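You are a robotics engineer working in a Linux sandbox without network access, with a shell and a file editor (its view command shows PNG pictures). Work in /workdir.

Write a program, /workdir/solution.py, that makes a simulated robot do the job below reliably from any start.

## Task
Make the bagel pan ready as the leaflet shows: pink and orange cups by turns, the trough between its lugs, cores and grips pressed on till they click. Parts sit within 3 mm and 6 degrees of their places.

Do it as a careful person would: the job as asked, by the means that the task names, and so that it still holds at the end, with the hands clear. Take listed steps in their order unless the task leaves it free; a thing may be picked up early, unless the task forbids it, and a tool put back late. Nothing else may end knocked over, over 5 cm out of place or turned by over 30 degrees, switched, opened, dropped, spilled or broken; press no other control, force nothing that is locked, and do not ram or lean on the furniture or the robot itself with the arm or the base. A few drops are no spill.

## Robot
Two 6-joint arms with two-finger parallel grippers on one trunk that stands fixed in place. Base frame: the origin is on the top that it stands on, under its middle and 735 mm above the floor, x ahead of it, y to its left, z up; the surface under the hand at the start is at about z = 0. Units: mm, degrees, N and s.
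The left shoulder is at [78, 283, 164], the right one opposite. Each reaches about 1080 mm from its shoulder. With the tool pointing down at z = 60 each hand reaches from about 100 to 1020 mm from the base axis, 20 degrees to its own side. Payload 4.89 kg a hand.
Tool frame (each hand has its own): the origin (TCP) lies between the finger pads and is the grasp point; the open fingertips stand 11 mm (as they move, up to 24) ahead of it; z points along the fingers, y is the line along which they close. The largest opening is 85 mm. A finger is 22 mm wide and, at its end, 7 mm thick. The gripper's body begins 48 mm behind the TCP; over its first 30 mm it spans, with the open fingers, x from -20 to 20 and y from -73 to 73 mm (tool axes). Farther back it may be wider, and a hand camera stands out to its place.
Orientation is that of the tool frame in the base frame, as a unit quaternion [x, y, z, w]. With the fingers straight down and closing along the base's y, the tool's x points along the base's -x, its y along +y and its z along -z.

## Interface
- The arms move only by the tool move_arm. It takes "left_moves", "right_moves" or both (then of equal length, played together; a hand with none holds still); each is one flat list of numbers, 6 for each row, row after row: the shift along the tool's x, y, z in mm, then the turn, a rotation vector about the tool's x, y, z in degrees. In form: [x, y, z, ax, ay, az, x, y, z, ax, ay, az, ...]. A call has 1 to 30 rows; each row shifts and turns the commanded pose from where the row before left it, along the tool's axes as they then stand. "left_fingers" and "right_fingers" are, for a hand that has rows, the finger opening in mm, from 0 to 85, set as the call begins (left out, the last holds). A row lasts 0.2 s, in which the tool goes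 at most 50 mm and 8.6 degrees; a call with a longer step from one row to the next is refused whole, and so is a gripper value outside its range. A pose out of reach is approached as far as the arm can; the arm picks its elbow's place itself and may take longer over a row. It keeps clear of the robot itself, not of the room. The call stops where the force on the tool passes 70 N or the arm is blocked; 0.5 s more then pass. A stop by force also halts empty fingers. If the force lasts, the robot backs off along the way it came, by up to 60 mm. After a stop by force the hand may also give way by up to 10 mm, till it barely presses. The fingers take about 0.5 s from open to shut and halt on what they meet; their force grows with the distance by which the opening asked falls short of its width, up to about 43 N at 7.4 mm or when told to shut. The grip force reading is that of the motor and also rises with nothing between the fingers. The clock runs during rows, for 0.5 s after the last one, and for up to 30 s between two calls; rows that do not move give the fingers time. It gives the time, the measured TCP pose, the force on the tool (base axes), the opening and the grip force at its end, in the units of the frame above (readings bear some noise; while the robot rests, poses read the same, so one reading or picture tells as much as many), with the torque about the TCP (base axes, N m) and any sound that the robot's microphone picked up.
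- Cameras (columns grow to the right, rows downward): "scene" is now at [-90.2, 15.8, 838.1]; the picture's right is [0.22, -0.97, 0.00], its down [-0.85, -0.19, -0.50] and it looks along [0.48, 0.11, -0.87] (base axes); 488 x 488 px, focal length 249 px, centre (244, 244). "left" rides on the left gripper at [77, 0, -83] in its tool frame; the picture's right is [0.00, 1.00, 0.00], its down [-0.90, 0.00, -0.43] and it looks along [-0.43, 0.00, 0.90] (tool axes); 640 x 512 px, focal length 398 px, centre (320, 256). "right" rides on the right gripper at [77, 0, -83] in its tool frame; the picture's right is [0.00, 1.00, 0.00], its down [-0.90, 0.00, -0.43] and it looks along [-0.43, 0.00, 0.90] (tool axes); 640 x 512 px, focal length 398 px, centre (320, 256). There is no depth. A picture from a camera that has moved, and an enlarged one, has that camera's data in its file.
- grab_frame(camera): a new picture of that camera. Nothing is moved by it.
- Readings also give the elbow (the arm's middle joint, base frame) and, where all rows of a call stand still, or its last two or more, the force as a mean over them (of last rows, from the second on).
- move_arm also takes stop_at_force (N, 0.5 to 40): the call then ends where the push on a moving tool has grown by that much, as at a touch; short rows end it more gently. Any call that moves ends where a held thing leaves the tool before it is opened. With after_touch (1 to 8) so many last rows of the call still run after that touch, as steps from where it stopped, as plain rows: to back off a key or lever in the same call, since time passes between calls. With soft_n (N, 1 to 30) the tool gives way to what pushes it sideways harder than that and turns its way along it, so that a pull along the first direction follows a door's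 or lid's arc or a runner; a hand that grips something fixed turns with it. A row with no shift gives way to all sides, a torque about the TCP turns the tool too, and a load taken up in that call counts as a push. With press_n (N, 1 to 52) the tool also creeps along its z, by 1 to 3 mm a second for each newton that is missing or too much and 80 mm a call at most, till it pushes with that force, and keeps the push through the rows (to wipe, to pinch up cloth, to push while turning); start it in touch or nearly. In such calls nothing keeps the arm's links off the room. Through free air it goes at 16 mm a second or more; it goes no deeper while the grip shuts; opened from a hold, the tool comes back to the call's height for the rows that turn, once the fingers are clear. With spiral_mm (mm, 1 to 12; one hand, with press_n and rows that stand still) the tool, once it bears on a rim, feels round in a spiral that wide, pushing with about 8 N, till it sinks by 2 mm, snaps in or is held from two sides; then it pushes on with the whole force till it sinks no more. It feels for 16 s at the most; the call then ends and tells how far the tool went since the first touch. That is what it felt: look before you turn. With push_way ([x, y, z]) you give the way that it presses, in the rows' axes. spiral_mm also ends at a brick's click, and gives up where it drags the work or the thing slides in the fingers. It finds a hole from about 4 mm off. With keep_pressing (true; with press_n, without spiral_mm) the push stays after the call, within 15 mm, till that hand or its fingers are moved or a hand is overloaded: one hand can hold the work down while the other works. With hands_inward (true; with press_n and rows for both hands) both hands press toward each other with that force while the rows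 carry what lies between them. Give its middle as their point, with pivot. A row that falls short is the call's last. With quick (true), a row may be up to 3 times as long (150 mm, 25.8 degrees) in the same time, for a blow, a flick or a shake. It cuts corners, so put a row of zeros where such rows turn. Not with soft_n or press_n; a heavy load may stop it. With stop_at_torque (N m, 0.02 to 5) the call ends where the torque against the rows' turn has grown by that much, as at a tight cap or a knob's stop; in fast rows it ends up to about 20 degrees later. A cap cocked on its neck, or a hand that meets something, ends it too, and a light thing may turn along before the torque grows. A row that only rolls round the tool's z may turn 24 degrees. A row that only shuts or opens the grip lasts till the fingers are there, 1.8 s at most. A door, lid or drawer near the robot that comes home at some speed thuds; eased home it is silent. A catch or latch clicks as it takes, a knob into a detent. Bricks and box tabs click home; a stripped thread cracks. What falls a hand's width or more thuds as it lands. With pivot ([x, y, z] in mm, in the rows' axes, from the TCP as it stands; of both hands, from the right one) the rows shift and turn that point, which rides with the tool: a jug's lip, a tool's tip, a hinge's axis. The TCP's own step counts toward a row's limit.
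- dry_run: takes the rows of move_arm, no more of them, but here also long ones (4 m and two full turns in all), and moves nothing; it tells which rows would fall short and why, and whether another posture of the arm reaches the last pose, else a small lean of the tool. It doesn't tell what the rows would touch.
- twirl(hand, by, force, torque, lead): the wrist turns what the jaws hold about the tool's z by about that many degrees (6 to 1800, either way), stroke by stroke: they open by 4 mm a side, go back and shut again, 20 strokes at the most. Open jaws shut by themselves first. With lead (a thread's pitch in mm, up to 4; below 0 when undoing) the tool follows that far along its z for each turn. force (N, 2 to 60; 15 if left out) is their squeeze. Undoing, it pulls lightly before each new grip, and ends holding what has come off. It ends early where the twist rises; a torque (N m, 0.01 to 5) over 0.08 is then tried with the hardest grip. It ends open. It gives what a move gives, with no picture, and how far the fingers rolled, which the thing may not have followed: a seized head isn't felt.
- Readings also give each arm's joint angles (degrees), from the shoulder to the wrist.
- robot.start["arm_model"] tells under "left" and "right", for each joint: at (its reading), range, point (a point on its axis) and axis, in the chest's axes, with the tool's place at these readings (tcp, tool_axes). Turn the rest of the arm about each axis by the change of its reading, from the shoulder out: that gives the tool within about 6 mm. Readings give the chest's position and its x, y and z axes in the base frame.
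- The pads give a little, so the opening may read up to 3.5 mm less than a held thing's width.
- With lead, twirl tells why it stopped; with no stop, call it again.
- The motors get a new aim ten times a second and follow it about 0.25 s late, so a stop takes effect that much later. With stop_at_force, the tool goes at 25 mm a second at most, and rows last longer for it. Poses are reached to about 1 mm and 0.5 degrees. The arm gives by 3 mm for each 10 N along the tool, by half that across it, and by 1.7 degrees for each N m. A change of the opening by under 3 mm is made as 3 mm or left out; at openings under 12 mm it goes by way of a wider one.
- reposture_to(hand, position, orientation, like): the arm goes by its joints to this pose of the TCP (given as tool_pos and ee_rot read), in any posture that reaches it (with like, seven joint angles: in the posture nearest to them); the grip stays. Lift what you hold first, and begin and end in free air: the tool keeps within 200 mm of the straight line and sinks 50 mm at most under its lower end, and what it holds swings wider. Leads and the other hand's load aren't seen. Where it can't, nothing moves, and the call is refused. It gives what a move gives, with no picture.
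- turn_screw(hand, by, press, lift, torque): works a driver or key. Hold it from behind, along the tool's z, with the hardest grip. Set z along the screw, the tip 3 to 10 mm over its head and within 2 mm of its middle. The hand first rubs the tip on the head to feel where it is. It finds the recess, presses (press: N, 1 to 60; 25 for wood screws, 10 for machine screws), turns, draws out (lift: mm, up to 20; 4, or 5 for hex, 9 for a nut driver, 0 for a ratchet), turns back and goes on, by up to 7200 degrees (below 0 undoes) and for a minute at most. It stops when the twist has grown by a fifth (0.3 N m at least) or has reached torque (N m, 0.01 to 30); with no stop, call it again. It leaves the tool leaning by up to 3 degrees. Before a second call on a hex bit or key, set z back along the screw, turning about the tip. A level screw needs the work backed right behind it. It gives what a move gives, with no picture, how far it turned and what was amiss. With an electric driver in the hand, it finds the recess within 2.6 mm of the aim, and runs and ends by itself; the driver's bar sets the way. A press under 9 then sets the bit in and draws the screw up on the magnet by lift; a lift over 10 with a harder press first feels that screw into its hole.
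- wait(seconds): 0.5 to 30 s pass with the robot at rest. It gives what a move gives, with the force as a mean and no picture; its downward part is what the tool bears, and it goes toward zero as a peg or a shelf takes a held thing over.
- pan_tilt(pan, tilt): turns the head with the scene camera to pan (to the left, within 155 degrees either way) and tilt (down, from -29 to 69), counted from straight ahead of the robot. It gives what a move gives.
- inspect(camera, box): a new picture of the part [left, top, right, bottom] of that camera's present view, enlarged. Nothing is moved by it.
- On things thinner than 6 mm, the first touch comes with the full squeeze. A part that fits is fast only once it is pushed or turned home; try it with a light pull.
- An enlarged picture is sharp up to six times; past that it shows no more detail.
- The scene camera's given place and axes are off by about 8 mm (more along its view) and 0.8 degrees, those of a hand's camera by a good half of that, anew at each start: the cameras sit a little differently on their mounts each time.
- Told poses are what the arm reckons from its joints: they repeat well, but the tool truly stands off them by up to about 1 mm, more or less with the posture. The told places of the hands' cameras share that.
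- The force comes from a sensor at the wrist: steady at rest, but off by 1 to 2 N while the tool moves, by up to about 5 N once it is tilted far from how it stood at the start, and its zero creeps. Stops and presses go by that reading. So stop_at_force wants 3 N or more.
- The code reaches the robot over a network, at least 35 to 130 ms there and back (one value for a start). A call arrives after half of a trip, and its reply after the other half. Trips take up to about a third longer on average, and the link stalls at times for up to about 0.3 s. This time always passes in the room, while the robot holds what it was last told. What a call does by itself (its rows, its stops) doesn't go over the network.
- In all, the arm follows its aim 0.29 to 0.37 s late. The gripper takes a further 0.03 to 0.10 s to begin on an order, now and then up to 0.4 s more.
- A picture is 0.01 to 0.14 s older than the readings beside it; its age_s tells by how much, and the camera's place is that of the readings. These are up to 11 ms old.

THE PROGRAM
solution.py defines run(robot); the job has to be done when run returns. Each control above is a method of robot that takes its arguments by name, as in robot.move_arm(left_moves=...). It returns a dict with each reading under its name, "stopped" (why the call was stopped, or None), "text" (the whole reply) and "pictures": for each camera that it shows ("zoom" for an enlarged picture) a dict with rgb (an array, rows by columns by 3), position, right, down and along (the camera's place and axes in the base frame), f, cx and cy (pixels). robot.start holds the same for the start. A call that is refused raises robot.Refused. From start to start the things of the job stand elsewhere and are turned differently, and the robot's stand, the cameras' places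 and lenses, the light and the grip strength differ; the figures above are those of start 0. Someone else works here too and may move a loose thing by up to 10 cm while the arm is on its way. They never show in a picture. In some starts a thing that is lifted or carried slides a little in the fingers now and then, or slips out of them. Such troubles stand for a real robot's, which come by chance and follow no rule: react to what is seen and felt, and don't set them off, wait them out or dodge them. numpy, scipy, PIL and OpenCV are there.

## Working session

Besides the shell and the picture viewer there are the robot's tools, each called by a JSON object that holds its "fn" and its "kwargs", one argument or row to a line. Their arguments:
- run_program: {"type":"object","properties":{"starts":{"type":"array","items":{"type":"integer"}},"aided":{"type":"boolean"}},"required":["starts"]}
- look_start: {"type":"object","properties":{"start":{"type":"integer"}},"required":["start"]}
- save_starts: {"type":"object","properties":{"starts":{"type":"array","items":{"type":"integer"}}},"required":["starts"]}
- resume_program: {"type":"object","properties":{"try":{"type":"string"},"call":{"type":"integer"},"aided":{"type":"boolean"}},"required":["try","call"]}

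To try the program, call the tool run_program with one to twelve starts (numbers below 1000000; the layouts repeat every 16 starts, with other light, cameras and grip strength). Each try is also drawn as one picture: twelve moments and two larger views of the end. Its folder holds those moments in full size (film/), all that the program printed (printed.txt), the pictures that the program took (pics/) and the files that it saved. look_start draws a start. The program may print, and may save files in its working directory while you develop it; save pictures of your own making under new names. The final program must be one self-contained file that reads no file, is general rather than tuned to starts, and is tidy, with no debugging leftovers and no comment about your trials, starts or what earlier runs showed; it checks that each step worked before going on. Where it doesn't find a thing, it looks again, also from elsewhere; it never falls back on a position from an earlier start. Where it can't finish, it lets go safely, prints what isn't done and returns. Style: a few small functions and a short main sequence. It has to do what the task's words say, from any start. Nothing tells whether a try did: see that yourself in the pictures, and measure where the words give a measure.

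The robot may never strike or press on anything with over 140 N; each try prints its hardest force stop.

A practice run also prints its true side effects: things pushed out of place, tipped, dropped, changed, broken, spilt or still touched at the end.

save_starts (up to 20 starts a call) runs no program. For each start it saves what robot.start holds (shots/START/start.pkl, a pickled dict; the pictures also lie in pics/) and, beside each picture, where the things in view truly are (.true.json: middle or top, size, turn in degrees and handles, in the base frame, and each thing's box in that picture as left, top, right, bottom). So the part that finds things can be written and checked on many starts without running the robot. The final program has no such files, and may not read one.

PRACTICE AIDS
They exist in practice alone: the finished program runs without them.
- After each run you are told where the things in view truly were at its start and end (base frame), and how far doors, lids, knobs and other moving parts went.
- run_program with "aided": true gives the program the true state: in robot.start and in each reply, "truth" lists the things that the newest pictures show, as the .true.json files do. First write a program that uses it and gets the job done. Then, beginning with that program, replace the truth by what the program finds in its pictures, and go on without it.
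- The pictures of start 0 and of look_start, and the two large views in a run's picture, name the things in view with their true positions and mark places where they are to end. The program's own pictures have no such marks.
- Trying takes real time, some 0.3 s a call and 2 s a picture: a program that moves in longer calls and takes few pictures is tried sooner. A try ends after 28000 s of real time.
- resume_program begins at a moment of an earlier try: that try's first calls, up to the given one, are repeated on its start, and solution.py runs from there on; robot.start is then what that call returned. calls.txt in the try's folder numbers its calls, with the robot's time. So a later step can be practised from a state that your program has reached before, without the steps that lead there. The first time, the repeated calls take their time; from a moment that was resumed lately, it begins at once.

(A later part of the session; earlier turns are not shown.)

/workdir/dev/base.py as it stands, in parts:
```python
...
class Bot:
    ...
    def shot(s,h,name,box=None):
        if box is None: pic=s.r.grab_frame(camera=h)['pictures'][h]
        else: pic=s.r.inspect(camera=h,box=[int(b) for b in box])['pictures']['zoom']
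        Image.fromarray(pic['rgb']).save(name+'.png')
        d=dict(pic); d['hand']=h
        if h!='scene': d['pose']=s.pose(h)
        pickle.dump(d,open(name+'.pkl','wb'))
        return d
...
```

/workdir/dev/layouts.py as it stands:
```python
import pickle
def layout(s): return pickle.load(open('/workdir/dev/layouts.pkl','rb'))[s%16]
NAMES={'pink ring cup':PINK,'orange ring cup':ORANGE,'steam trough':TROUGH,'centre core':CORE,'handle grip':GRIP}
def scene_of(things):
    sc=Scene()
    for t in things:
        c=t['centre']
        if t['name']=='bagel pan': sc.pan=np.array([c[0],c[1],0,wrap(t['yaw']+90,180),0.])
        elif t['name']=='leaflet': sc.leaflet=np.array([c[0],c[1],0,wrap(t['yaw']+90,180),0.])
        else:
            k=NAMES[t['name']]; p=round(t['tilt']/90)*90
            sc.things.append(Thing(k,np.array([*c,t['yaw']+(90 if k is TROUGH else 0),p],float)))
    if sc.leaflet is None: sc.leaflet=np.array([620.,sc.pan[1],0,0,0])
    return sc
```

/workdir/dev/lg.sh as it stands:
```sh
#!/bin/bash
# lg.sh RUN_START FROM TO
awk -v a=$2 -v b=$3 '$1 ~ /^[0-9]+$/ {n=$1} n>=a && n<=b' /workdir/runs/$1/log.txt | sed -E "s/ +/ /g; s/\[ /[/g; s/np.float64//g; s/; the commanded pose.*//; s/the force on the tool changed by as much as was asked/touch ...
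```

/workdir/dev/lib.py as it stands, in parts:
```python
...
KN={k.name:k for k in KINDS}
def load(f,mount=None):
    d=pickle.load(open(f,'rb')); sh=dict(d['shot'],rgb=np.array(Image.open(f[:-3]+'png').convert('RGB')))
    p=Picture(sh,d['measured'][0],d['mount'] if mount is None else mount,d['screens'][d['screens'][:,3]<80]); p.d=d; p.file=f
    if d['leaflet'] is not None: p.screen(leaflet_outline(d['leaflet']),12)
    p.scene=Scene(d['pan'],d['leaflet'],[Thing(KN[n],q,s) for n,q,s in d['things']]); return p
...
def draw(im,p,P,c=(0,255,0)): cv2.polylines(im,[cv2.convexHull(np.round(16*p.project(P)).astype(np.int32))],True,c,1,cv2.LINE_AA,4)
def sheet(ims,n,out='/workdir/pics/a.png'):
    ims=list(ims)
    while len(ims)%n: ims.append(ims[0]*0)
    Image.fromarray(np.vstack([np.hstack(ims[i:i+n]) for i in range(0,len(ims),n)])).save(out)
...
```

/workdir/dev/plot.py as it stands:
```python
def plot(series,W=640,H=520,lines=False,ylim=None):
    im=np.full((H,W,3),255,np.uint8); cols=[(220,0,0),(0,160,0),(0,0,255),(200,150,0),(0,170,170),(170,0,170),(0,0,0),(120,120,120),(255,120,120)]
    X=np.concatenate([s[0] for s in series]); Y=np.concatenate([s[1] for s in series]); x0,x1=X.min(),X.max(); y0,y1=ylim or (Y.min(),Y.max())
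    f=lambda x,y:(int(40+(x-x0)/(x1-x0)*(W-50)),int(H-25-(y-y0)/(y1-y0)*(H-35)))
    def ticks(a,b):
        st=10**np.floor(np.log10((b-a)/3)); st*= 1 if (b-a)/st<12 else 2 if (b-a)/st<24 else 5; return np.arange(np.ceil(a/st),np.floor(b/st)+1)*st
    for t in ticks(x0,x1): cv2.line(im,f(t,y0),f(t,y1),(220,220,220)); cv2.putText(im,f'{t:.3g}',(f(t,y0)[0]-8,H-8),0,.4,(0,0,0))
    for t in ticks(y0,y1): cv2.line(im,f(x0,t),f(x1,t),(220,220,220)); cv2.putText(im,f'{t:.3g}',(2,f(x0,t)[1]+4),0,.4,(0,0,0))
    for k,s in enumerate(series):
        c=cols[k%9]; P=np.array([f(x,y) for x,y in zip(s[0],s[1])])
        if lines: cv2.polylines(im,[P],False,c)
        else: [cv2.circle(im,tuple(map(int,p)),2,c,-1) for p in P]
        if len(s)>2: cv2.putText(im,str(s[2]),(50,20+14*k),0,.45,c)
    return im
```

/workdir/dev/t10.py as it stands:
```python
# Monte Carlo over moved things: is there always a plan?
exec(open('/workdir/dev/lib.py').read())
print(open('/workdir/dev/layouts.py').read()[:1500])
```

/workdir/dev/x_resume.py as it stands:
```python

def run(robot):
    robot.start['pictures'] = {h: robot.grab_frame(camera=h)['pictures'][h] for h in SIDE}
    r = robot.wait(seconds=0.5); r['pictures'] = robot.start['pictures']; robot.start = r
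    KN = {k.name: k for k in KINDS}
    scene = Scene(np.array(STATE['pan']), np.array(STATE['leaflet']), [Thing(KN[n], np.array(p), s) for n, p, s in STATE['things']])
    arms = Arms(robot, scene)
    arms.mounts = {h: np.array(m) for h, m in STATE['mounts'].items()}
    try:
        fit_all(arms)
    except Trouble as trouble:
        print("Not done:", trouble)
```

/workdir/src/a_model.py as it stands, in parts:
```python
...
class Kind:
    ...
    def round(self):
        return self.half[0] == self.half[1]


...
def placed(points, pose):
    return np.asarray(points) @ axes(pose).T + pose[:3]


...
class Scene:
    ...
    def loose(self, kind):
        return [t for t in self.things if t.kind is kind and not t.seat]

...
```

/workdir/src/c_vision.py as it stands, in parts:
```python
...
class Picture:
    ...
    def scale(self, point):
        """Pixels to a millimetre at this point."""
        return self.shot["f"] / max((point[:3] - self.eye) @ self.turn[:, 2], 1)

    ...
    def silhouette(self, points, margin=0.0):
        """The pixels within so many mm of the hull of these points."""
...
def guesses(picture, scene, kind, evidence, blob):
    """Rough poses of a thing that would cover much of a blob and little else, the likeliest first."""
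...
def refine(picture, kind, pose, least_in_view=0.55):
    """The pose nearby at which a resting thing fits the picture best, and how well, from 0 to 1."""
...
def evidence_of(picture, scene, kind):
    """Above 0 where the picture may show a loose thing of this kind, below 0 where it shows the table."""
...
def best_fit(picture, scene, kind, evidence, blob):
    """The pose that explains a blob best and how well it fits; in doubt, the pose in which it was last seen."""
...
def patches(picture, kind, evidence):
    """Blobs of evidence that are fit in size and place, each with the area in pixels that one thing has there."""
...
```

View /workdir/pics/a.png

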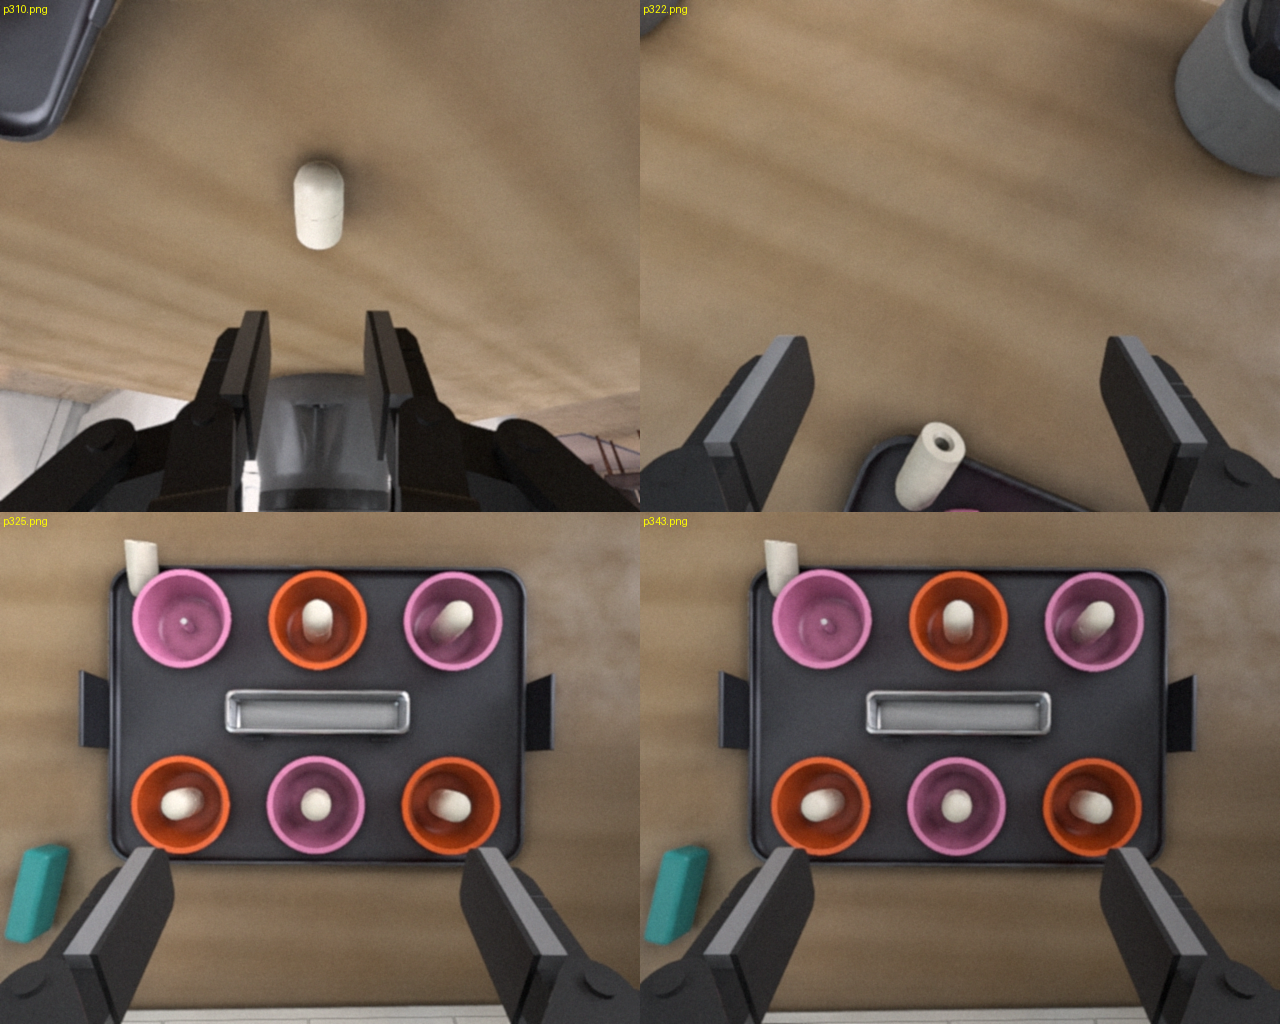

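```bash
cd /workdir && grep -n "TROUBLE" runs/028_start72/log.txt | head -2; dev/lg.sh 028_start72 66 90 190; echo; grep -B14 -A6 "did not get hold" runs/028_start69/log.txt | cut -c1-190; echo; grep -B12 -A12 "could not be carried" runs/028_start78/log.txt | cut -c1-220
```

```text
76:TROUBLE the pink cup has slid in the fingers, or something is in its way
315:TROUBLE stopped in row 25 (left hand): the held thing left the tool; the commanded pose is now the measured one
66 t90.1 right n4 {} [428.8, -299.9, 88.8] F [0.3, -0.2, -0.9] w 28.0 36.3
68 t92.9 right n10 {} [339.6, 10.1, 87.6] F [0.4, -0.7, -0.3] w 28.0 36.5
69 look right [339.73 10.52 87.88 -90.43 0.02] steam trough [340.0, 10.0, 66.0] yaw -90.0 tilt 0 rel [-0.13 0.43 21.6 ]
70 t95.8 right n9 {stop: 7} [339.9, 10.6, 50.4] F [0.0, -0.2, -0.4] w 28.0 36.6
71 t98.7 right n13 {stop: 4} [340.0, 10.7, 38.1] F [0.2, 0.3, 1.2] w 28.0 37.2 stopped in row 12 : touch
insert trough (0, 0) [-0.09 -0. 0.1 0.05 -0.16] True
72 t100.2 right n3 {f: 35.0} [340.0, 10.7, 38.1] F [0.1, 0.2, 0.4] w 34.8 0.1
73 t101.8 right n4 {} [340.5, 10.5, 87.9] F [0.1, -0.1, -0.5] w 34.8 0.1
74 t103.5 right n3 {f: 85.0} [340.4, 10.4, 87.7] F [0.3, 0.3, -0.4] w 85.2 0.1
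75 look right [340.15 10.64 87.97 -90.4 -0.16] bagel pan [341.0, 11.0, 20.0] yaw 90.0 tilt 0 rel [0.7 0.69 67.7 ]
seated trough [-0.6 -0.12 0. 0.09 0. ] 0.87 0.0
77 t107.5 right n14 {f: 85.0} [409.6, 10.2, 180.1] F [0.3, 0.1, 0.1] w 85.2 0.0
78 look right [409.82 10.56 179.97 0.01 24.99] bagel pan [341.0, 11.0, 20.0] yaw 90.0 tilt 0 rel [-5.36 -0.16 174.1 ]
refind [340.48 10.83 0. -0.51 0. ] True
seated trough [-0.41 0.27 0. 0. 0. ] 0.96 0.0
80 t111.7 right n12 {f: 85.0} [370.0, -370.2, 299.8] F [0.0, 0.4, -0.2] w 85.2 0.0
82 t114.3 left n9 {f: 74.0} [496.0, 186.4, 83.3] F [-0.3, 0.4, 0.0] w 74.4 0.0
MOVE pink cup left [496.71 186.91 12. -0.22 0. ] [496.71 186.91 30.11 -15. 0. ] -> [400.48 10.29 16. 0. 0. ] [400.48 10.29 34.11 -14.78 0. ] (60, 0, 4.0, 0) 5
83 look left [496.5 186.75 83.87 -14.98 -0.03] pink ring cup [497.0, 188.0, 12.0] yaw -91.0 tilt 0 rel [-0.43 1.64 71.3 ]
84 t115.8 left n2 {} [497.2, 186.6, 83.3] F [-0.2, 0.3, 0.2] w 74.4 0.1
85 t119.0 left n12 {stop: 7} [496.9, 186.4, 30.5] F [0.3, 0.2, -0.2] w 74.4 0.1
86 t121.6 left n3 {f: 0.0} [496.9, 186.2, 32.5] F [-2.2, 0.7, 8.8] w 41.2 34.0
87 t122.9 left n3 {f: 0.0} [496.9, 186.2, 32.5] F [-1.9, 0.6, 8.7] w 41.2 34.0
88 t125.2 left n4 {} [496.8, 186.4, 86.3] F [0.2, -0.4, -0.9] w 40.4 28.7
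90 t127.4 left n7 {} [400.8, 10.0, 86.5] F [0.4, 1.0, -0.3] w 40.4 28.6

138 t192.8 left n3 {} [343.7, -127.6, 86.4] F [-0.7, -0.4, 0.4] w 70.5 0.0
139 t194.3 left n3 {'left_fingers': 85.0} [343.8, -127.6, 86.3] F [-0.3, -0.8, 0.3] w 85.2 0.0
140 look left [ 343.77 -127.74   85.98  -21.56   -0.11] orange ring cup [343.0, -128.0, 16.0] yaw -77.0 tilt 0 rel [ 0.07 -0.42 70.3 ]
seated orange cup [ 0.75 -0.2   0.   -0.49  0.  ] 0.96 0.0
142 t197.6 left n9 {'left_fingers': 74.0} [335.4, 186.9, 84.7] F [-0.8, -1.2, 0.3] w 74.5 0.1
MOVE orange cup left [335.08 186.68  12.    -1.36   0.  ] [335.08 186.68  30.11   0.     0.  ] -> [330.43  47.95  16.    30.     0.  ] [330.43  47.95  34.11  31.36   0.  ] (60, 88, 4.0, 0) 4
143 look left [335.18 186.75  84.29  -0.1    0.07] orange ring cup [334.0, 187.0, 12.0] yaw -101.0 tilt 0 rel [ 1.11 -0.05 72.71]
144 t199.1 left n2 {} [335.5, 187.9, 84.5] F [-0.6, -1.3, -0.3] w 74.5 0.0
145 t202.2 left n12 {'stop_at_force': 7} [336.4, 187.7, 30.9] F [-0.3, 0.0, 0.5] w 74.5 0.1
146 t204.1 left n3 {'left_fingers': 0.0} [335.4, 187.9, 30.5] F [-0.5, -0.2, 0.0] w 0.0 19.2
147 t205.8 left n3 {'left_fingers': 70.0} [335.4, 187.9, 30.4] F [-0.5, -0.4, 0.1] w 70.5 0.0
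148 t207.3 left n4 {} [335.9, 187.7, 84.7] F [-1.6, -0.8, 0.5] w 70.5 0.1
149 t208.8 left n3 {'left_fingers': 85.0} [336.0, 187.7, 84.6] F [-1.3, -1.4, 0.3] w 85.2 0.0
150 look left [335.7  187.64  84.29   0.06   0.14] orange ring cup [381.0, 159.0, 12.0] yaw -103.0 tilt 0 rel [-45.38 -28.36  72.5 ]
TROUBLE the fingers did not get hold of the orange cup
152 t211.5 left n8 {'left_fingers': 85.0} [346.4, -43.9, 180.2] F [-0.8, -0.4, -0.4] w 85.2 0.1
153 look left [346.79 -44.22 180.    -0.03  25.02] pink ring cup [337.0, -40.0, 16.0] yaw 71.0 tilt 0 rel [-61.05   4.28 152.71]
refind [277.   -44.42   0.     4.37   0.  ] True
seated trough [ 0.7  -0.32  0.   -0.19  0.  ] 0.97 0.0
seated pink cup [0.5  0.09 0.   1.2  0.  ] 1.0 0.0
seated pink cup [-0.79 -0.17  0.   -0.86  0.  ] 0.99 0.0

323 t475.9 right n4 {} [495.0, -375.0, 82.0] F [-0.5, 0.0, -0.2] w 32.7 0.0
324 t477.6 right n3 {'right_fingers': 85.0} [495.0, -375.0, 81.9] F [-0.7, 0.1, -0.4] w 85.3 0.0
325 look right [ 494.86 -374.79   82.07 -135.08   -0.11] handle grip [495.0, -374.0, 9.0] yaw 135.0 tilt 90 rel [ 0.84 -0.65 72.9 ]
327 t485.1 right n30 {'right_fingers': 73.0} [500.6, -380.4, 80.3] F [-0.3, -0.1, 0.4] w 73.2 0.0
328 t487.4 right n8 {'right_fingers': 73.0} [502.4, -381.1, 79.2] F [0.3, -1.1, -0.8] w 73.2 0.1
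MOVE grip right [ 495.32 -374.73    9.    -45.16   90.  ] [ 501.8  -381.24   24.4   134.84  -30.  ] -> [ 495. -375.   13.  -75.    0.] [ 491.01 -360.12   22.18  105.     60.  ] None 74
329 look right [ 501.98 -381.2    78.64  134.91  -29.93] handle grip [495.0, -374.0, 9.0] yaw 135.0 tilt 90 rel [25.96  0.33 66.02]
330 t489.0 right n2 {} [501.4, -380.9, 79.1] F [0.2, -0.6, -0.6] w 73.2 0.0
331 t492.1 right n12 {'stop_at_force': 7} [501.7, -381.0, 23.7] F [0.1, -1.3, -0.2] w 73.2 0.1
332 t493.6 right n3 {'right_fingers': 0.0} [501.8, -381.1, 23.8] F [0.1, -1.3, -0.5] w 62.1 25.1
333 t495.1 right n3 {'right_fingers': 0.0} [501.7, -381.1, 23.8] F [0.1, -1.3, -0.2] w 62.1 24.2
334 t496.8 right n4 {} [501.5, -380.8, 77.9] F [0.3, -1.3, -0.7] w 0.0 2.8 stopped in row 4 (right hand): the held thing left the tool; the commanded pose is now the measured one
TROUBLE a part could not be carried to its place
335 t497.9 right n2 {} [501.6, -380.8, 77.9] F [0.1, -1.3, -0.4] w 0.0 19.8
336 t499.8 right n3 {'right_fingers': 69.0} [501.6, -380.8, 77.8] F [0.2, -1.2, -0.3] w 69.7 0.1
337 t500.9 right n2 {} [501.6, -380.8, 77.8] F [0.2, -1.2, -0.4] w 69.7 0.0
338 t502.4 right n3 {'right_fingers': 85.0} [501.6, -380.8, 77.8] F [0.4, -1.3, -0.5] w 85.3 0.1
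339 look right [ 501.55 -380.8    77.87  134.97  -30.02] handle grip [495.0, -390.0, 9.0] yaw 162.0 tilt 90 rel [36.06 10.98 58.66]
341 t507.8 right n21 {'right_fingers': 85.0} [400.4, -54.8, 179.9] F [-0.7, -1.4, -1.0] w 85.3 0.0
342 look right [400.71 -54.9  179.91  -0.03  24.99] centre core [380.0, -89.0, 26.0] yaw -60.0 tilt 0 rel [-46.53 -33.86 148.19]
refind [330.77 -54.67   0.   -33.69   0.  ] True
seated trough [ 0.3  -0.09  0.   -0.16  0.  ] 0.97 0.0
344 t513.6 right n21 {'right_fingers': 73.0} [501.3, -395.6, 78.5] F [-0.2, -0.9, -0.6] w 73.2 0.0
MOVE grip right [ 494.96 -389.37    9.    -45.27   90.  ] [ 501.42 -395.89   24.4   134.73  -30.  ] -> [ 495. -400.   13.  -75.    0.] [ 491.01 -385.12   22.18  105.     60.  ] None 73
345 look right [ 501.39 -395.8    78.43  134.76  -30.01] handle grip [495.0, -390.0, 9.0] yaw 162.0 tilt 90 rel [27.49  0.6  64.38]
```

```bash
cd /workdir && grep -A3 -B3 "another way\|not where it was" runs/028_start76/log.txt | grep -v "^seated\|^refind" | cut -c1-230; grep -B8 -A8 "no core is where" runs/028_start75/log.txt | cut -c1-200
```

```text
328 t451.9 right n10 {'right_fingers': 30.0} [322.2, -111.2, 83.6] F [1.3, -1.3, -0.7] w 29.6 0.0
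MOVE core right [ 327.77 -117.31    9.5   134.29   90.  ] [ 322.13 -111.53   29.4   -45.71  -30.  ] -> [ 295. -125.   17.  105.    0.] [ 300.15 -144.23   25.07  -75.     60.  ] None 12
329 look right [ 322.15 -111.43   83.46  -45.73  -30.01] centre core [325.0, -114.0, 17.0] yaw -95.0 tilt 0 rel [29.89 -0.06 59.65]
TROUBLE the core has to be taken another way
331 t455.4 right n11 {'right_fingers': 85.0} [285.7, 82.9, 179.8] F [0.5, -0.4, 1.0] w 85.1 0.0
332 look right [285.57  82.59 179.88   0.03  25.02] centre core [276.0, 85.0, 26.0] yaw -120.0 tilt 0 rel [-56.39   1.75 143.42]
--
334 t459.6 right n13 {'right_fingers': 30.0} [321.6, -109.8, 83.2] F [1.0, -1.3, 0.6] w 30.0 0.2
MOVE core right [ 324.22 -117.49    9.5   112.75   90.  ] [ 321.1  -110.05   29.4   -67.25  -30.  ] -> [ 295. -125.   17.  105.    0.] [ 300.15 -144.23   25.07  -75.     60.  ] None 41
335 look right [ 321.25 -109.97   83.34  -67.14  -30.03] centre core [325.0, -114.0, 17.0] yaw -95.0 tilt 0 rel [28.69  1.63 59.88]
TROUBLE the core is not where it was
337 t463.6 right n13 {'right_fingers': 85.0} [286.2, 82.5, 179.3] F [0.4, -0.2, 0.6] w 84.7 0.2
338 look right [285.76  82.48 179.73  -0.01  25.02] centre core [276.0, 85.0, 26.0] yaw -120.0 tilt 0 rel [-55.72   1.89 143.19]
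--
340 t467.9 right n13 {'right_fingers': 30.0} [321.7, -111.1, 83.9] F [1.0, -1.3, -0.3] w 30.0 0.1
MOVE core right [ 324.56 -117.9     9.5   112.61   90.  ] [ 321.46 -110.45   29.4   -67.39  -30.  ] -> [ 295. -125.   17.  105.    0.] [ 300.15 -144.23   25.07  -75.     60.  ] None 101
341 look right [ 321.53 -110.64   83.55  -67.39  -29.97] centre core [325.0, -114.0, 17.0] yaw -95.0 tilt 0 rel [29.92  2.08 59.96]
TROUBLE the core has to be taken another way
343 t471.9 right n13 {'right_fingers': 85.0} [286.0, 82.6, 179.7] F [0.8, -0.7, 1.1] w 84.7 0.0
344 look right [285.88  82.43 179.85  -0.07  24.99] centre core [276.0, 85.0, 26.0] yaw -120.0 tilt 0 rel [-55.78   2.49 143.57]
--
346 t476.2 right n13 {'right_fingers': 30.0} [321.1, -110.7, 83.6] F [1.1, -0.8, -0.4] w 29.6 0.0
MOVE core right [ 324.28 -117.69    9.5   112.58   90.  ] [ 321.18 -110.24   29.4   -67.42  -30.  ] -> [ 295. -125.   17.  105.    0.] [ 300.15 -144.23   25.07  -75.     60.  ] None 101
347 look right [ 321.16 -110.38   83.46  -67.35  -29.99] centre core [325.0, -114.0, 17.0] yaw -95.0 tilt 0 rel [29.31  2.64 59.96]
TROUBLE the core has to be taken another way
349 t480.2 right n13 {'right_fingers': 85.0} [285.9, 82.6, 179.6] F [0.1, 0.0, 0.5] w 85.1 0.0
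350 look right [285.67  82.48 179.82  -0.06  24.99] centre core [276.0, 85.0, 26.0] yaw -120.0 tilt 0 rel [-55.84   1.53 143.45]
--
352 t484.5 right n13 {'right_fingers': 30.0} [322.1, -111.0, 84.4] F [1.5, -0.4, -0.1] w 30.0 0.1
MOVE core right [ 324.53 -117.87    9.5   112.73   90.  ] [ 321.42 -110.42   29.4   -67.27  -30.  ] -> [ 295. -125.   17.  105.    0.] [ 300.15 -144.23   25.07  -75.     60.  ] None 101
353 look right [ 321.62 -110.6    83.7   -67.29  -29.99] centre core [325.0, -114.0, 17.0] yaw -95.0 tilt 0 rel [30.3   1.8  60.32]
TROUBLE the core has to be taken another way
355 t488.5 right n13 {'right_fingers': 85.0} [285.3, 82.2, 179.9] F [0.3, -0.5, 0.5] w 84.7 0.1
356 look right [285.61  82.29 179.91  -0.03  24.95] centre core [276.0, 85.0, 26.0] yaw -120.0 tilt 0 rel [-56.16   2.85 143.59]
395 dry right hand would fall short: row 8, 9, 10 (row 8: the arm would meet the robot's body; short by 17.0 mm and 0.0 degrees; another posture of the arm reaches the last pose)
396 dry right hand would fall short: row 9, 10, 11 (row 9: the arm would meet the robot's body; short by 19.0 mm and 0.0 degrees; another posture of the arm reaches the last pose)
397 dry right hand would fall short: row 9, 10, 11 (row 9: the arm would meet the robot's body; short by 19.0 mm and 0.0 degrees; another posture of the arm reaches the last pose)
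398 dry right hand would fall short: row 9, 10, 11 (row 9: the arm would meet the robot's body; short by 19.0 mm and 0.0 degrees; another posture of the arm reaches the last pose)
399 dry right hand would fall short: row 8, 9, 10 (row 8: the arm would meet the robot's body; short by 17.0 mm and 0.0 degrees; another posture of the arm reaches the last pose)
400 dry right hand would fall short: row 9, 10, 11 (row 9: the arm would meet the robot's body; short by 19.0 mm and 0.0 degrees; another posture of the arm reaches the last pose)
401 dry right hand would fall short: row 9, 10, 11 (row 9: the arm would meet the robot's body; short by 19.0 mm and 0.0 degrees; another posture of the arm reaches the last pose)
402 dry right hand would fall short: row 9, 10, 11 (row 9: the arm would meet the robot's body; short by 19.0 mm and 0.0 degrees; another posture of the arm reaches the last pose)
TROUBLE no core is where a hand can take it
404 t472.6 right n5 {'right_fingers': 85.0} [269.9, -47.7, 180.3] F [-0.2, 0.1, 0.7] w 85.2 0.0
405 look right [269.73 -46.4  180.03  -0.01  24.99] centre core [260.0, -45.0, 26.0] yaw -89.0 tilt 0 rel [-56.13   2.09 144.08]
refind [200.27 -45.56   0.     0.41   0.  ] True
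seated trough [ 0.59 -0.2   0.   -0.11  0.  ] 0.98 0.0
seated pink cup [-0.78  0.63  0.    1.13  0.  ] 0.98 0.0
407 t476.1 right n10 {'right_fingers': 85.0} [196.3, -329.0, 228.6] F [0.3, 0.1, 0.6] w 85.2 0.1
408 look right [ 197.41 -328.52  229.24   59.92   25.03] centre core [160.0, -393.0, 10.0] yaw 3.0 tilt 90 rel [-26.1   -1.51 229.16]
409 dry right hand would fall short: row 6, 7, 8, 14, 15, 16, 17, 18, 19, 20 (row 6: the arm would meet the robot's body; short by 23.0 mm and 0.0 degrees; another posture of the arm reaches the last 
```

```bash
cd /workdir && cat > dev/t11.py <<'EOF'
exec(open('/workdir/dev/lib.py').read())
ims=[]
for f in sys.argv[2:]:
    p=load(f); kind=KN[sys.argv[1]]; sc=p.scene
    print(f,[t.pose for t in sc.loose(kind)])
    ev=evidence_of(p,sc,kind); im=p.shot['rgb'].copy()
    for blob,usual in patches(p,kind,ev):
        known=[t.pose for t in sc.loose(kind) if (blob & p.silhouette(placed(kind.outline,t.pose))).any()]
        for q in known: print('   known',*refine(p,kind,q))
        for q in guesses(p,sc,kind,ev*(blob|(ev<0)),blob): print('   guess',*refine(p,kind,q,0.8), 'scale',round(p.scale(q),2))
        pose,ql=best_fit(p,sc,kind,ev,blob); draw(im,p,placed(kind.outline,pose))
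        print('  best',pose,ql,blob.sum()/usual)
    ims.append(im)
sheet(ims,2)
EOF
python3 dev/t11.py core runs/028_start76/p329.pkl runs/028_start76/p332.pkl runs/028_start76/p335.pkl runs/028_start76/p338.pkl
```

```text
runs/028_start76/p329.pkl [array([ 327.77, -117.31,    9.5 ,  134.29,   90.  ]), array([ 131.77, -167.03,    9.5 ,  -53.14,   90.  ]), array([ 139.99, -252.21,    9.5 ,  243.33,   90.  ])]
   known [ 327.49 -117.82    9.5   132.14   90.  ] 0.4749385834790405
   guess [ 325.42 -115.25   17.     -5.09    0.  ] 0.736896381639916 scale 2.67
   guess [ 329.88 -120.85    9.5   -50.65   90.  ] 0.491597385926796 scale 2.47
   guess [ 332.77 -122.86    9.5   133.49   90.  ] 0.5042116356928241 scale 2.47
  best [ 325.42 -115.25   17.     -5.09    0.  ] 0.736896381639916 1.7050304210346354
   guess [ 370.82 -194.33   17.     -0.02    0.  ] 0.0 scale 1.81
   guess [ 380.76 -207.55    9.5    80.     90.  ] 0.0 scale 1.67
   guess [ 380.76 -207.55    9.5   260.     90.  ] 0.0 scale 1.67
  best [ 370.82 -194.33   17.     -0.02    0.  ] 0.0 0.4499708479852812
   guess [ 661.78 -192.51   17.      0.      0.  ] 0.0 scale 1.03
   guess [ 649.12 -195.56    9.5   -90.     90.  ] 0.0 scale 1.03
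   guess [ 649.12 -195.56    9.5    90.     90.  ] 0.0 scale 1.03
  best [ 661.78 -192.51   17.      0.      0.  ] 0.0 1.6598322861335906
runs/028_start76/p332.pkl [array([ 325.42, -115.25,   17.  ,   -5.09,    0.  ]), array([ 131.77, -167.03,    9.5 ,  -53.14,   90.  ]), array([ 139.99, -252.21,    9.5 ,  243.33,   90.  ])]
   guess [282.6  131.18  21.    -3.47   0.  ] 0.18477128767083623 scale 1.5
   guess [294.4  138.3   13.5   20.62  90.  ] 0.3202605742778351 scale 1.46
   guess [291.78 137.1   13.5  205.39  90.  ] 0.2750101651145834 scale 1.46
  best [294.4  138.3   13.5   20.62  90.  ] 0.3202605742778351 2.4273163713697237
   known [ 323.61 -114.24   17.    -10.49    0.  ] 0.6462645258099718
   guess [ 323.76 -114.26   17.      0.01    0.  ] 0.7097787387928299 scale 1.48
   guess [ 325.62 -120.82    9.5   -64.16   90.  ] 0.6658957141392475 scale 1.44
   guess [ 324.22 -117.49    9.5   112.75   90.  ] 0.8243612833393419 scale 1.44
  best [ 324.22 -117.49    9.5   112.75   90.  ] 0.8243612833393419 2.4982201602649856
runs/028_start76/p335.pkl [array([ 324.22, -117.49,    9.5 ,  112.75,   90.  ]), array([ 131.77, -167.03,    9.5 ,  -53.14,   90.  ]), array([ 139.99, -252.21,    9.5 ,  243.33,   90.  ])]
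   guess [299.96 -38.78  21.     5.05   0.  ] 0.0 scale 4.96
   guess [296.96 -47.51  13.5    1.65  90.  ] 0.0 scale 4.48
   guess [296.31 -47.61  13.5  185.68  90.  ] 0.0 scale 4.48
  best [299.96 -38.78  21.     5.05   0.  ] 0.0 0.5969386196258654
   known [ 325.48 -118.37    9.5   112.52   90.  ] 0.4874887667833715
   guess [ 324.26 -115.32   17.     -6.27    0.  ] 0.5486167884945805 scale 2.68
   guess [ 330.77 -131.57    9.5   -68.71   90.  ] 0.48355372131787694 scale 2.45
   guess [ 328.9  -126.34    9.5   115.06   90.  ] 0.5268762508565595 scale 2.45
  best [ 324.26 -115.32   17.     -6.27    0.  ] 0.5486167884945805 2.594242403856132
   guess [ 477.99 -163.06   17.      0.      0.  ] 0.0 scale 1.7
   guess [ 488.86 -170.45    9.5   -30.     90.  ] 0.0 scale 1.61
   guess [ 488.86 -170.45    9.5   150.     90.  ] 0.0 scale 1.61
  best [ 477.99 -163.06   17.      0.      0.  ] 0.0 0.6533394810413694
   guess [ 567.65 -159.88   17.      0.      0.  ] 0.0 scale 1.53
   guess [ 620.37 -186.56    9.5   -60.     90.  ] 0.0 scale 1.32
   guess [ 620.37 -186.56    9.5   120.     90.  ] 0.0 scale 1.32
  best [ 567.65 -159.88   17.      0.      0.  ] 0.0 0.4372804316956689
   guess [ 650.69 -285.49   17.      0.      0.  ] 0.0 scale 1.04
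   guess [ 654.07 -290.26    9.5    30.     90.  ] 0.0 scale 1.02
   guess [ 654.07 -290.26    9.5   210.     90.  ] 0.0 scale 1.02
  best [ 650.69 -285.49   17.      0.      0.  ] 0.0 7.906159884134948
   guess [ 230.67 -642.84   17.      0.      0.  ] 0.0 scale 0.77
   guess [ 239.09 -622.98    9.5   -10.     90.  ] 0.0 scale 0.78
   guess [ 239.09 -622.98    9.5   170.     90.  ] 0.0 scale 0.78
  best [ 230.67 -642.84   17.      0.      0.  ] 0.0 0.6644729317610418
runs/028_start76/p338.pkl [array([ 131.77, -167.03,    9.5 ,  -53.14,   90.  ]), array([ 139.99, -252.21,    9.5 ,  243.33,   90.  ])]
   guess [280.72 131.07  21.     1.3    0.  ] 0.23405907655418365 scale 1.51
   guess [289.59 135.84  13.5   10.63  90.  ] 0.22643115562585972 scale 1.46
   guess [291.3  136.09  13.5  209.53  90.  ] 0.17357083921520414 scale 1.46
  best [280.72 131.07  21.     1.3    0.  ] 0.23405907655418365 1.6715064454446096
   guess [ 324.02 -114.48   17.      0.91    0.  ] 0.6854613739250544 scale 1.49
   guess [ 325.99 -121.22    9.5   -64.43   90.  ] 0.6127081844809389 scale 1.45
   guess [ 324.56 -117.9     9.5   112.61   90.  ] 0.7991744358075704 scale 1.45
  best [ 324.56 -117.9     9.5   112.61   90.  ] 0.7991744358075704 2.555527906470398
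```

View /workdir/pics/a.png

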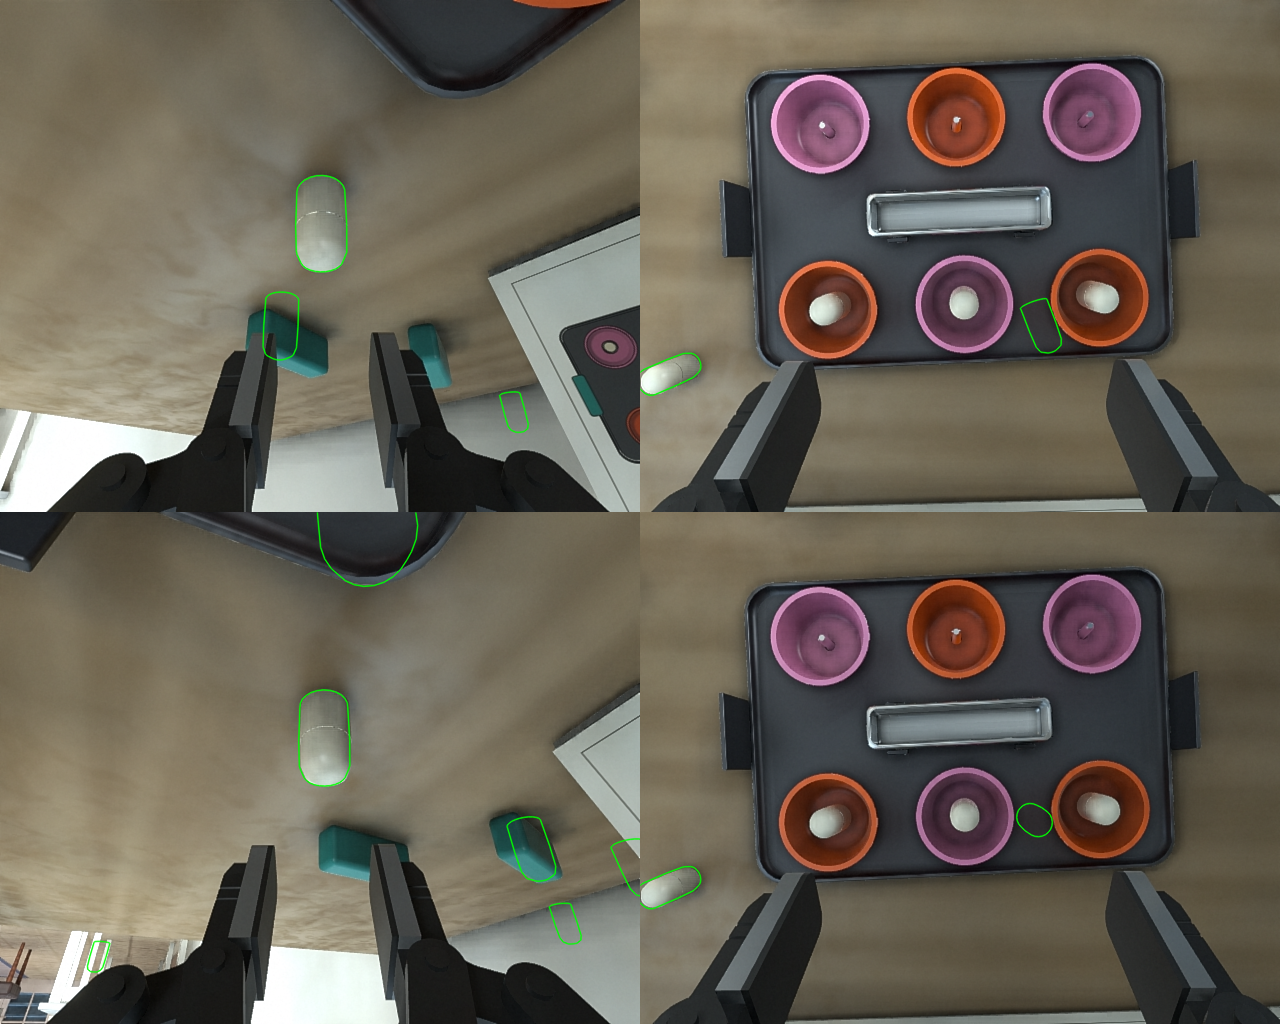

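```bash
cd /workdir && python3 dev/t11.py core runs/028_start72/p322.pkl runs/028_start72/p325.pkl | grep -v "0.0 scale\|\] 0.0 "; cat dev/t9.py dev/resume.py dev/layouts.py
```

```text
runs/028_start72/p322.pkl []
   guess [ 236.04 -105.41   21.      8.86    0.  ] 0.379246307988069 scale 2.42
   guess [ 244.01 -106.21   13.5   -10.83   90.  ] 0.5712149975100972 scale 2.33
   guess [ 243.09 -106.2    13.5   172.49   90.  ] 0.5526264270748144 scale 2.33
  best [ 244.01 -106.21   13.5   -10.83   90.  ] 0.5712149975100972 2.1300266022725283
runs/028_start72/p325.pkl []
   guess [ 239.37 -103.25   21.      4.36    0.  ] 0.22921572674829102 scale 1.5
   guess [ 243.19 -108.09   13.5     4.86   90.  ] 0.6063205246204042 scale 1.46
   guess [ 240.25 -108.33   13.5   187.27   90.  ] 0.4803139393436691 scale 1.46
  best [ 243.19 -108.09   13.5     4.86   90.  ] 0.6063205246204042 1.9650905324850023
   guess [296.23 136.32  21.    -3.64   0.  ] 0.008757871030364545 scale 1.5
   guess [282.82 143.85  13.5    1.17  90.  ] 0.01814722990645851 scale 1.46
   guess [279.06 143.71  13.5  180.    90.  ] 0.009267373351475003 scale 1.46
  best [296.23 136.32  21.    -3.64   0.  ] 0.008757871030364545 0.6940696702782404
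exec(open('/workdir/dev/lib.py').read())
def log(*a): print(*a)
for f in sys.argv[1:]:
    p=load(f); sc=p.scene; kind=next(filter(sc.open_seats,KINDS)); print(f,kind.name,[(t.kind.name[0],t.pose.round().tolist()) for t in sc.things if not t.seat])
    seat=max(sc.open_seats(kind), key=lambda s: sc.seat_pose(kind, s)[0])
    for th in sc.loose(kind):
        print(' thing',th.pose)
        for h in SIDE:
            gs=grasps(sc,h,th,False); print('   ',h,len(gs),[(g.pose.round().tolist(),g.width,round(g.cost)) for g in gs[:3]])
        print('   direct',len(direct_transfers(sc,th,seat)),'shift',next(shifts(sc,th,seat),None) is not None)
"""resume.py RUNDIR PIC [extra.py]: builds a solution.py that goes on from that picture's state; prints the call number"""
import pickle,sys,glob
d,n=sys.argv[1],int(sys.argv[2]); k=pickle.load(open(f'runs/{d}/p{n:03d}.pkl','rb')); mounts={}
for f in sorted(glob.glob(f'runs/{d}/p[0-9]*.pkl'),key=lambda f:int(f.split('/p')[-1][:-4])):
    q=pickle.load(open(f,'rb')); mounts[q['hand']]=q['mount'].tolist()
st=dict(pan=k['pan'].tolist(),leaflet=k['leaflet'].tolist(),things=[(a,b.tolist(),c) for a,b,c in k['things']],mounts=mounts)
src=''.join(open(f).read() for f in sorted(glob.glob('src/*.py')))
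extra=''.join(open(f).read() for f in sys.argv[3:])
open('solution.py','w').write(src+f'\nSTATE={st!r}\n'+open('dev/x_resume.py').read()+extra+open('dev/proxy.py').read())
import pickle
def layout(s): return pickle.load(open('/workdir/dev/layouts.pkl','rb'))[s%16]
NAMES={'pink ring cup':PINK,'orange ring cup':ORANGE,'steam trough':TROUGH,'centre core':CORE,'handle grip':GRIP}
def scene_of(things):
    sc=Scene()
    for t in things:
        c=t['centre']
        if t['name']=='bagel pan': sc.pan=np.array([c[0],c[1],0,wrap(t['yaw']+90,180),0.])
        elif t['name']=='leaflet': sc.leaflet=np.array([c[0],c[1],0,wrap(t['yaw']+90,180),0.])
        else:
            k=NAMES[t['name']]; p=round(t['tilt']/90)*90
            sc.things.append(Thing(k,np.array([*c,t['yaw']+(90 if k is TROUGH else 0),p],float)))
    if sc.leaflet is None: sc.leaflet=np.array([620.,sc.pan[1],0,0,0])
    return sc
```

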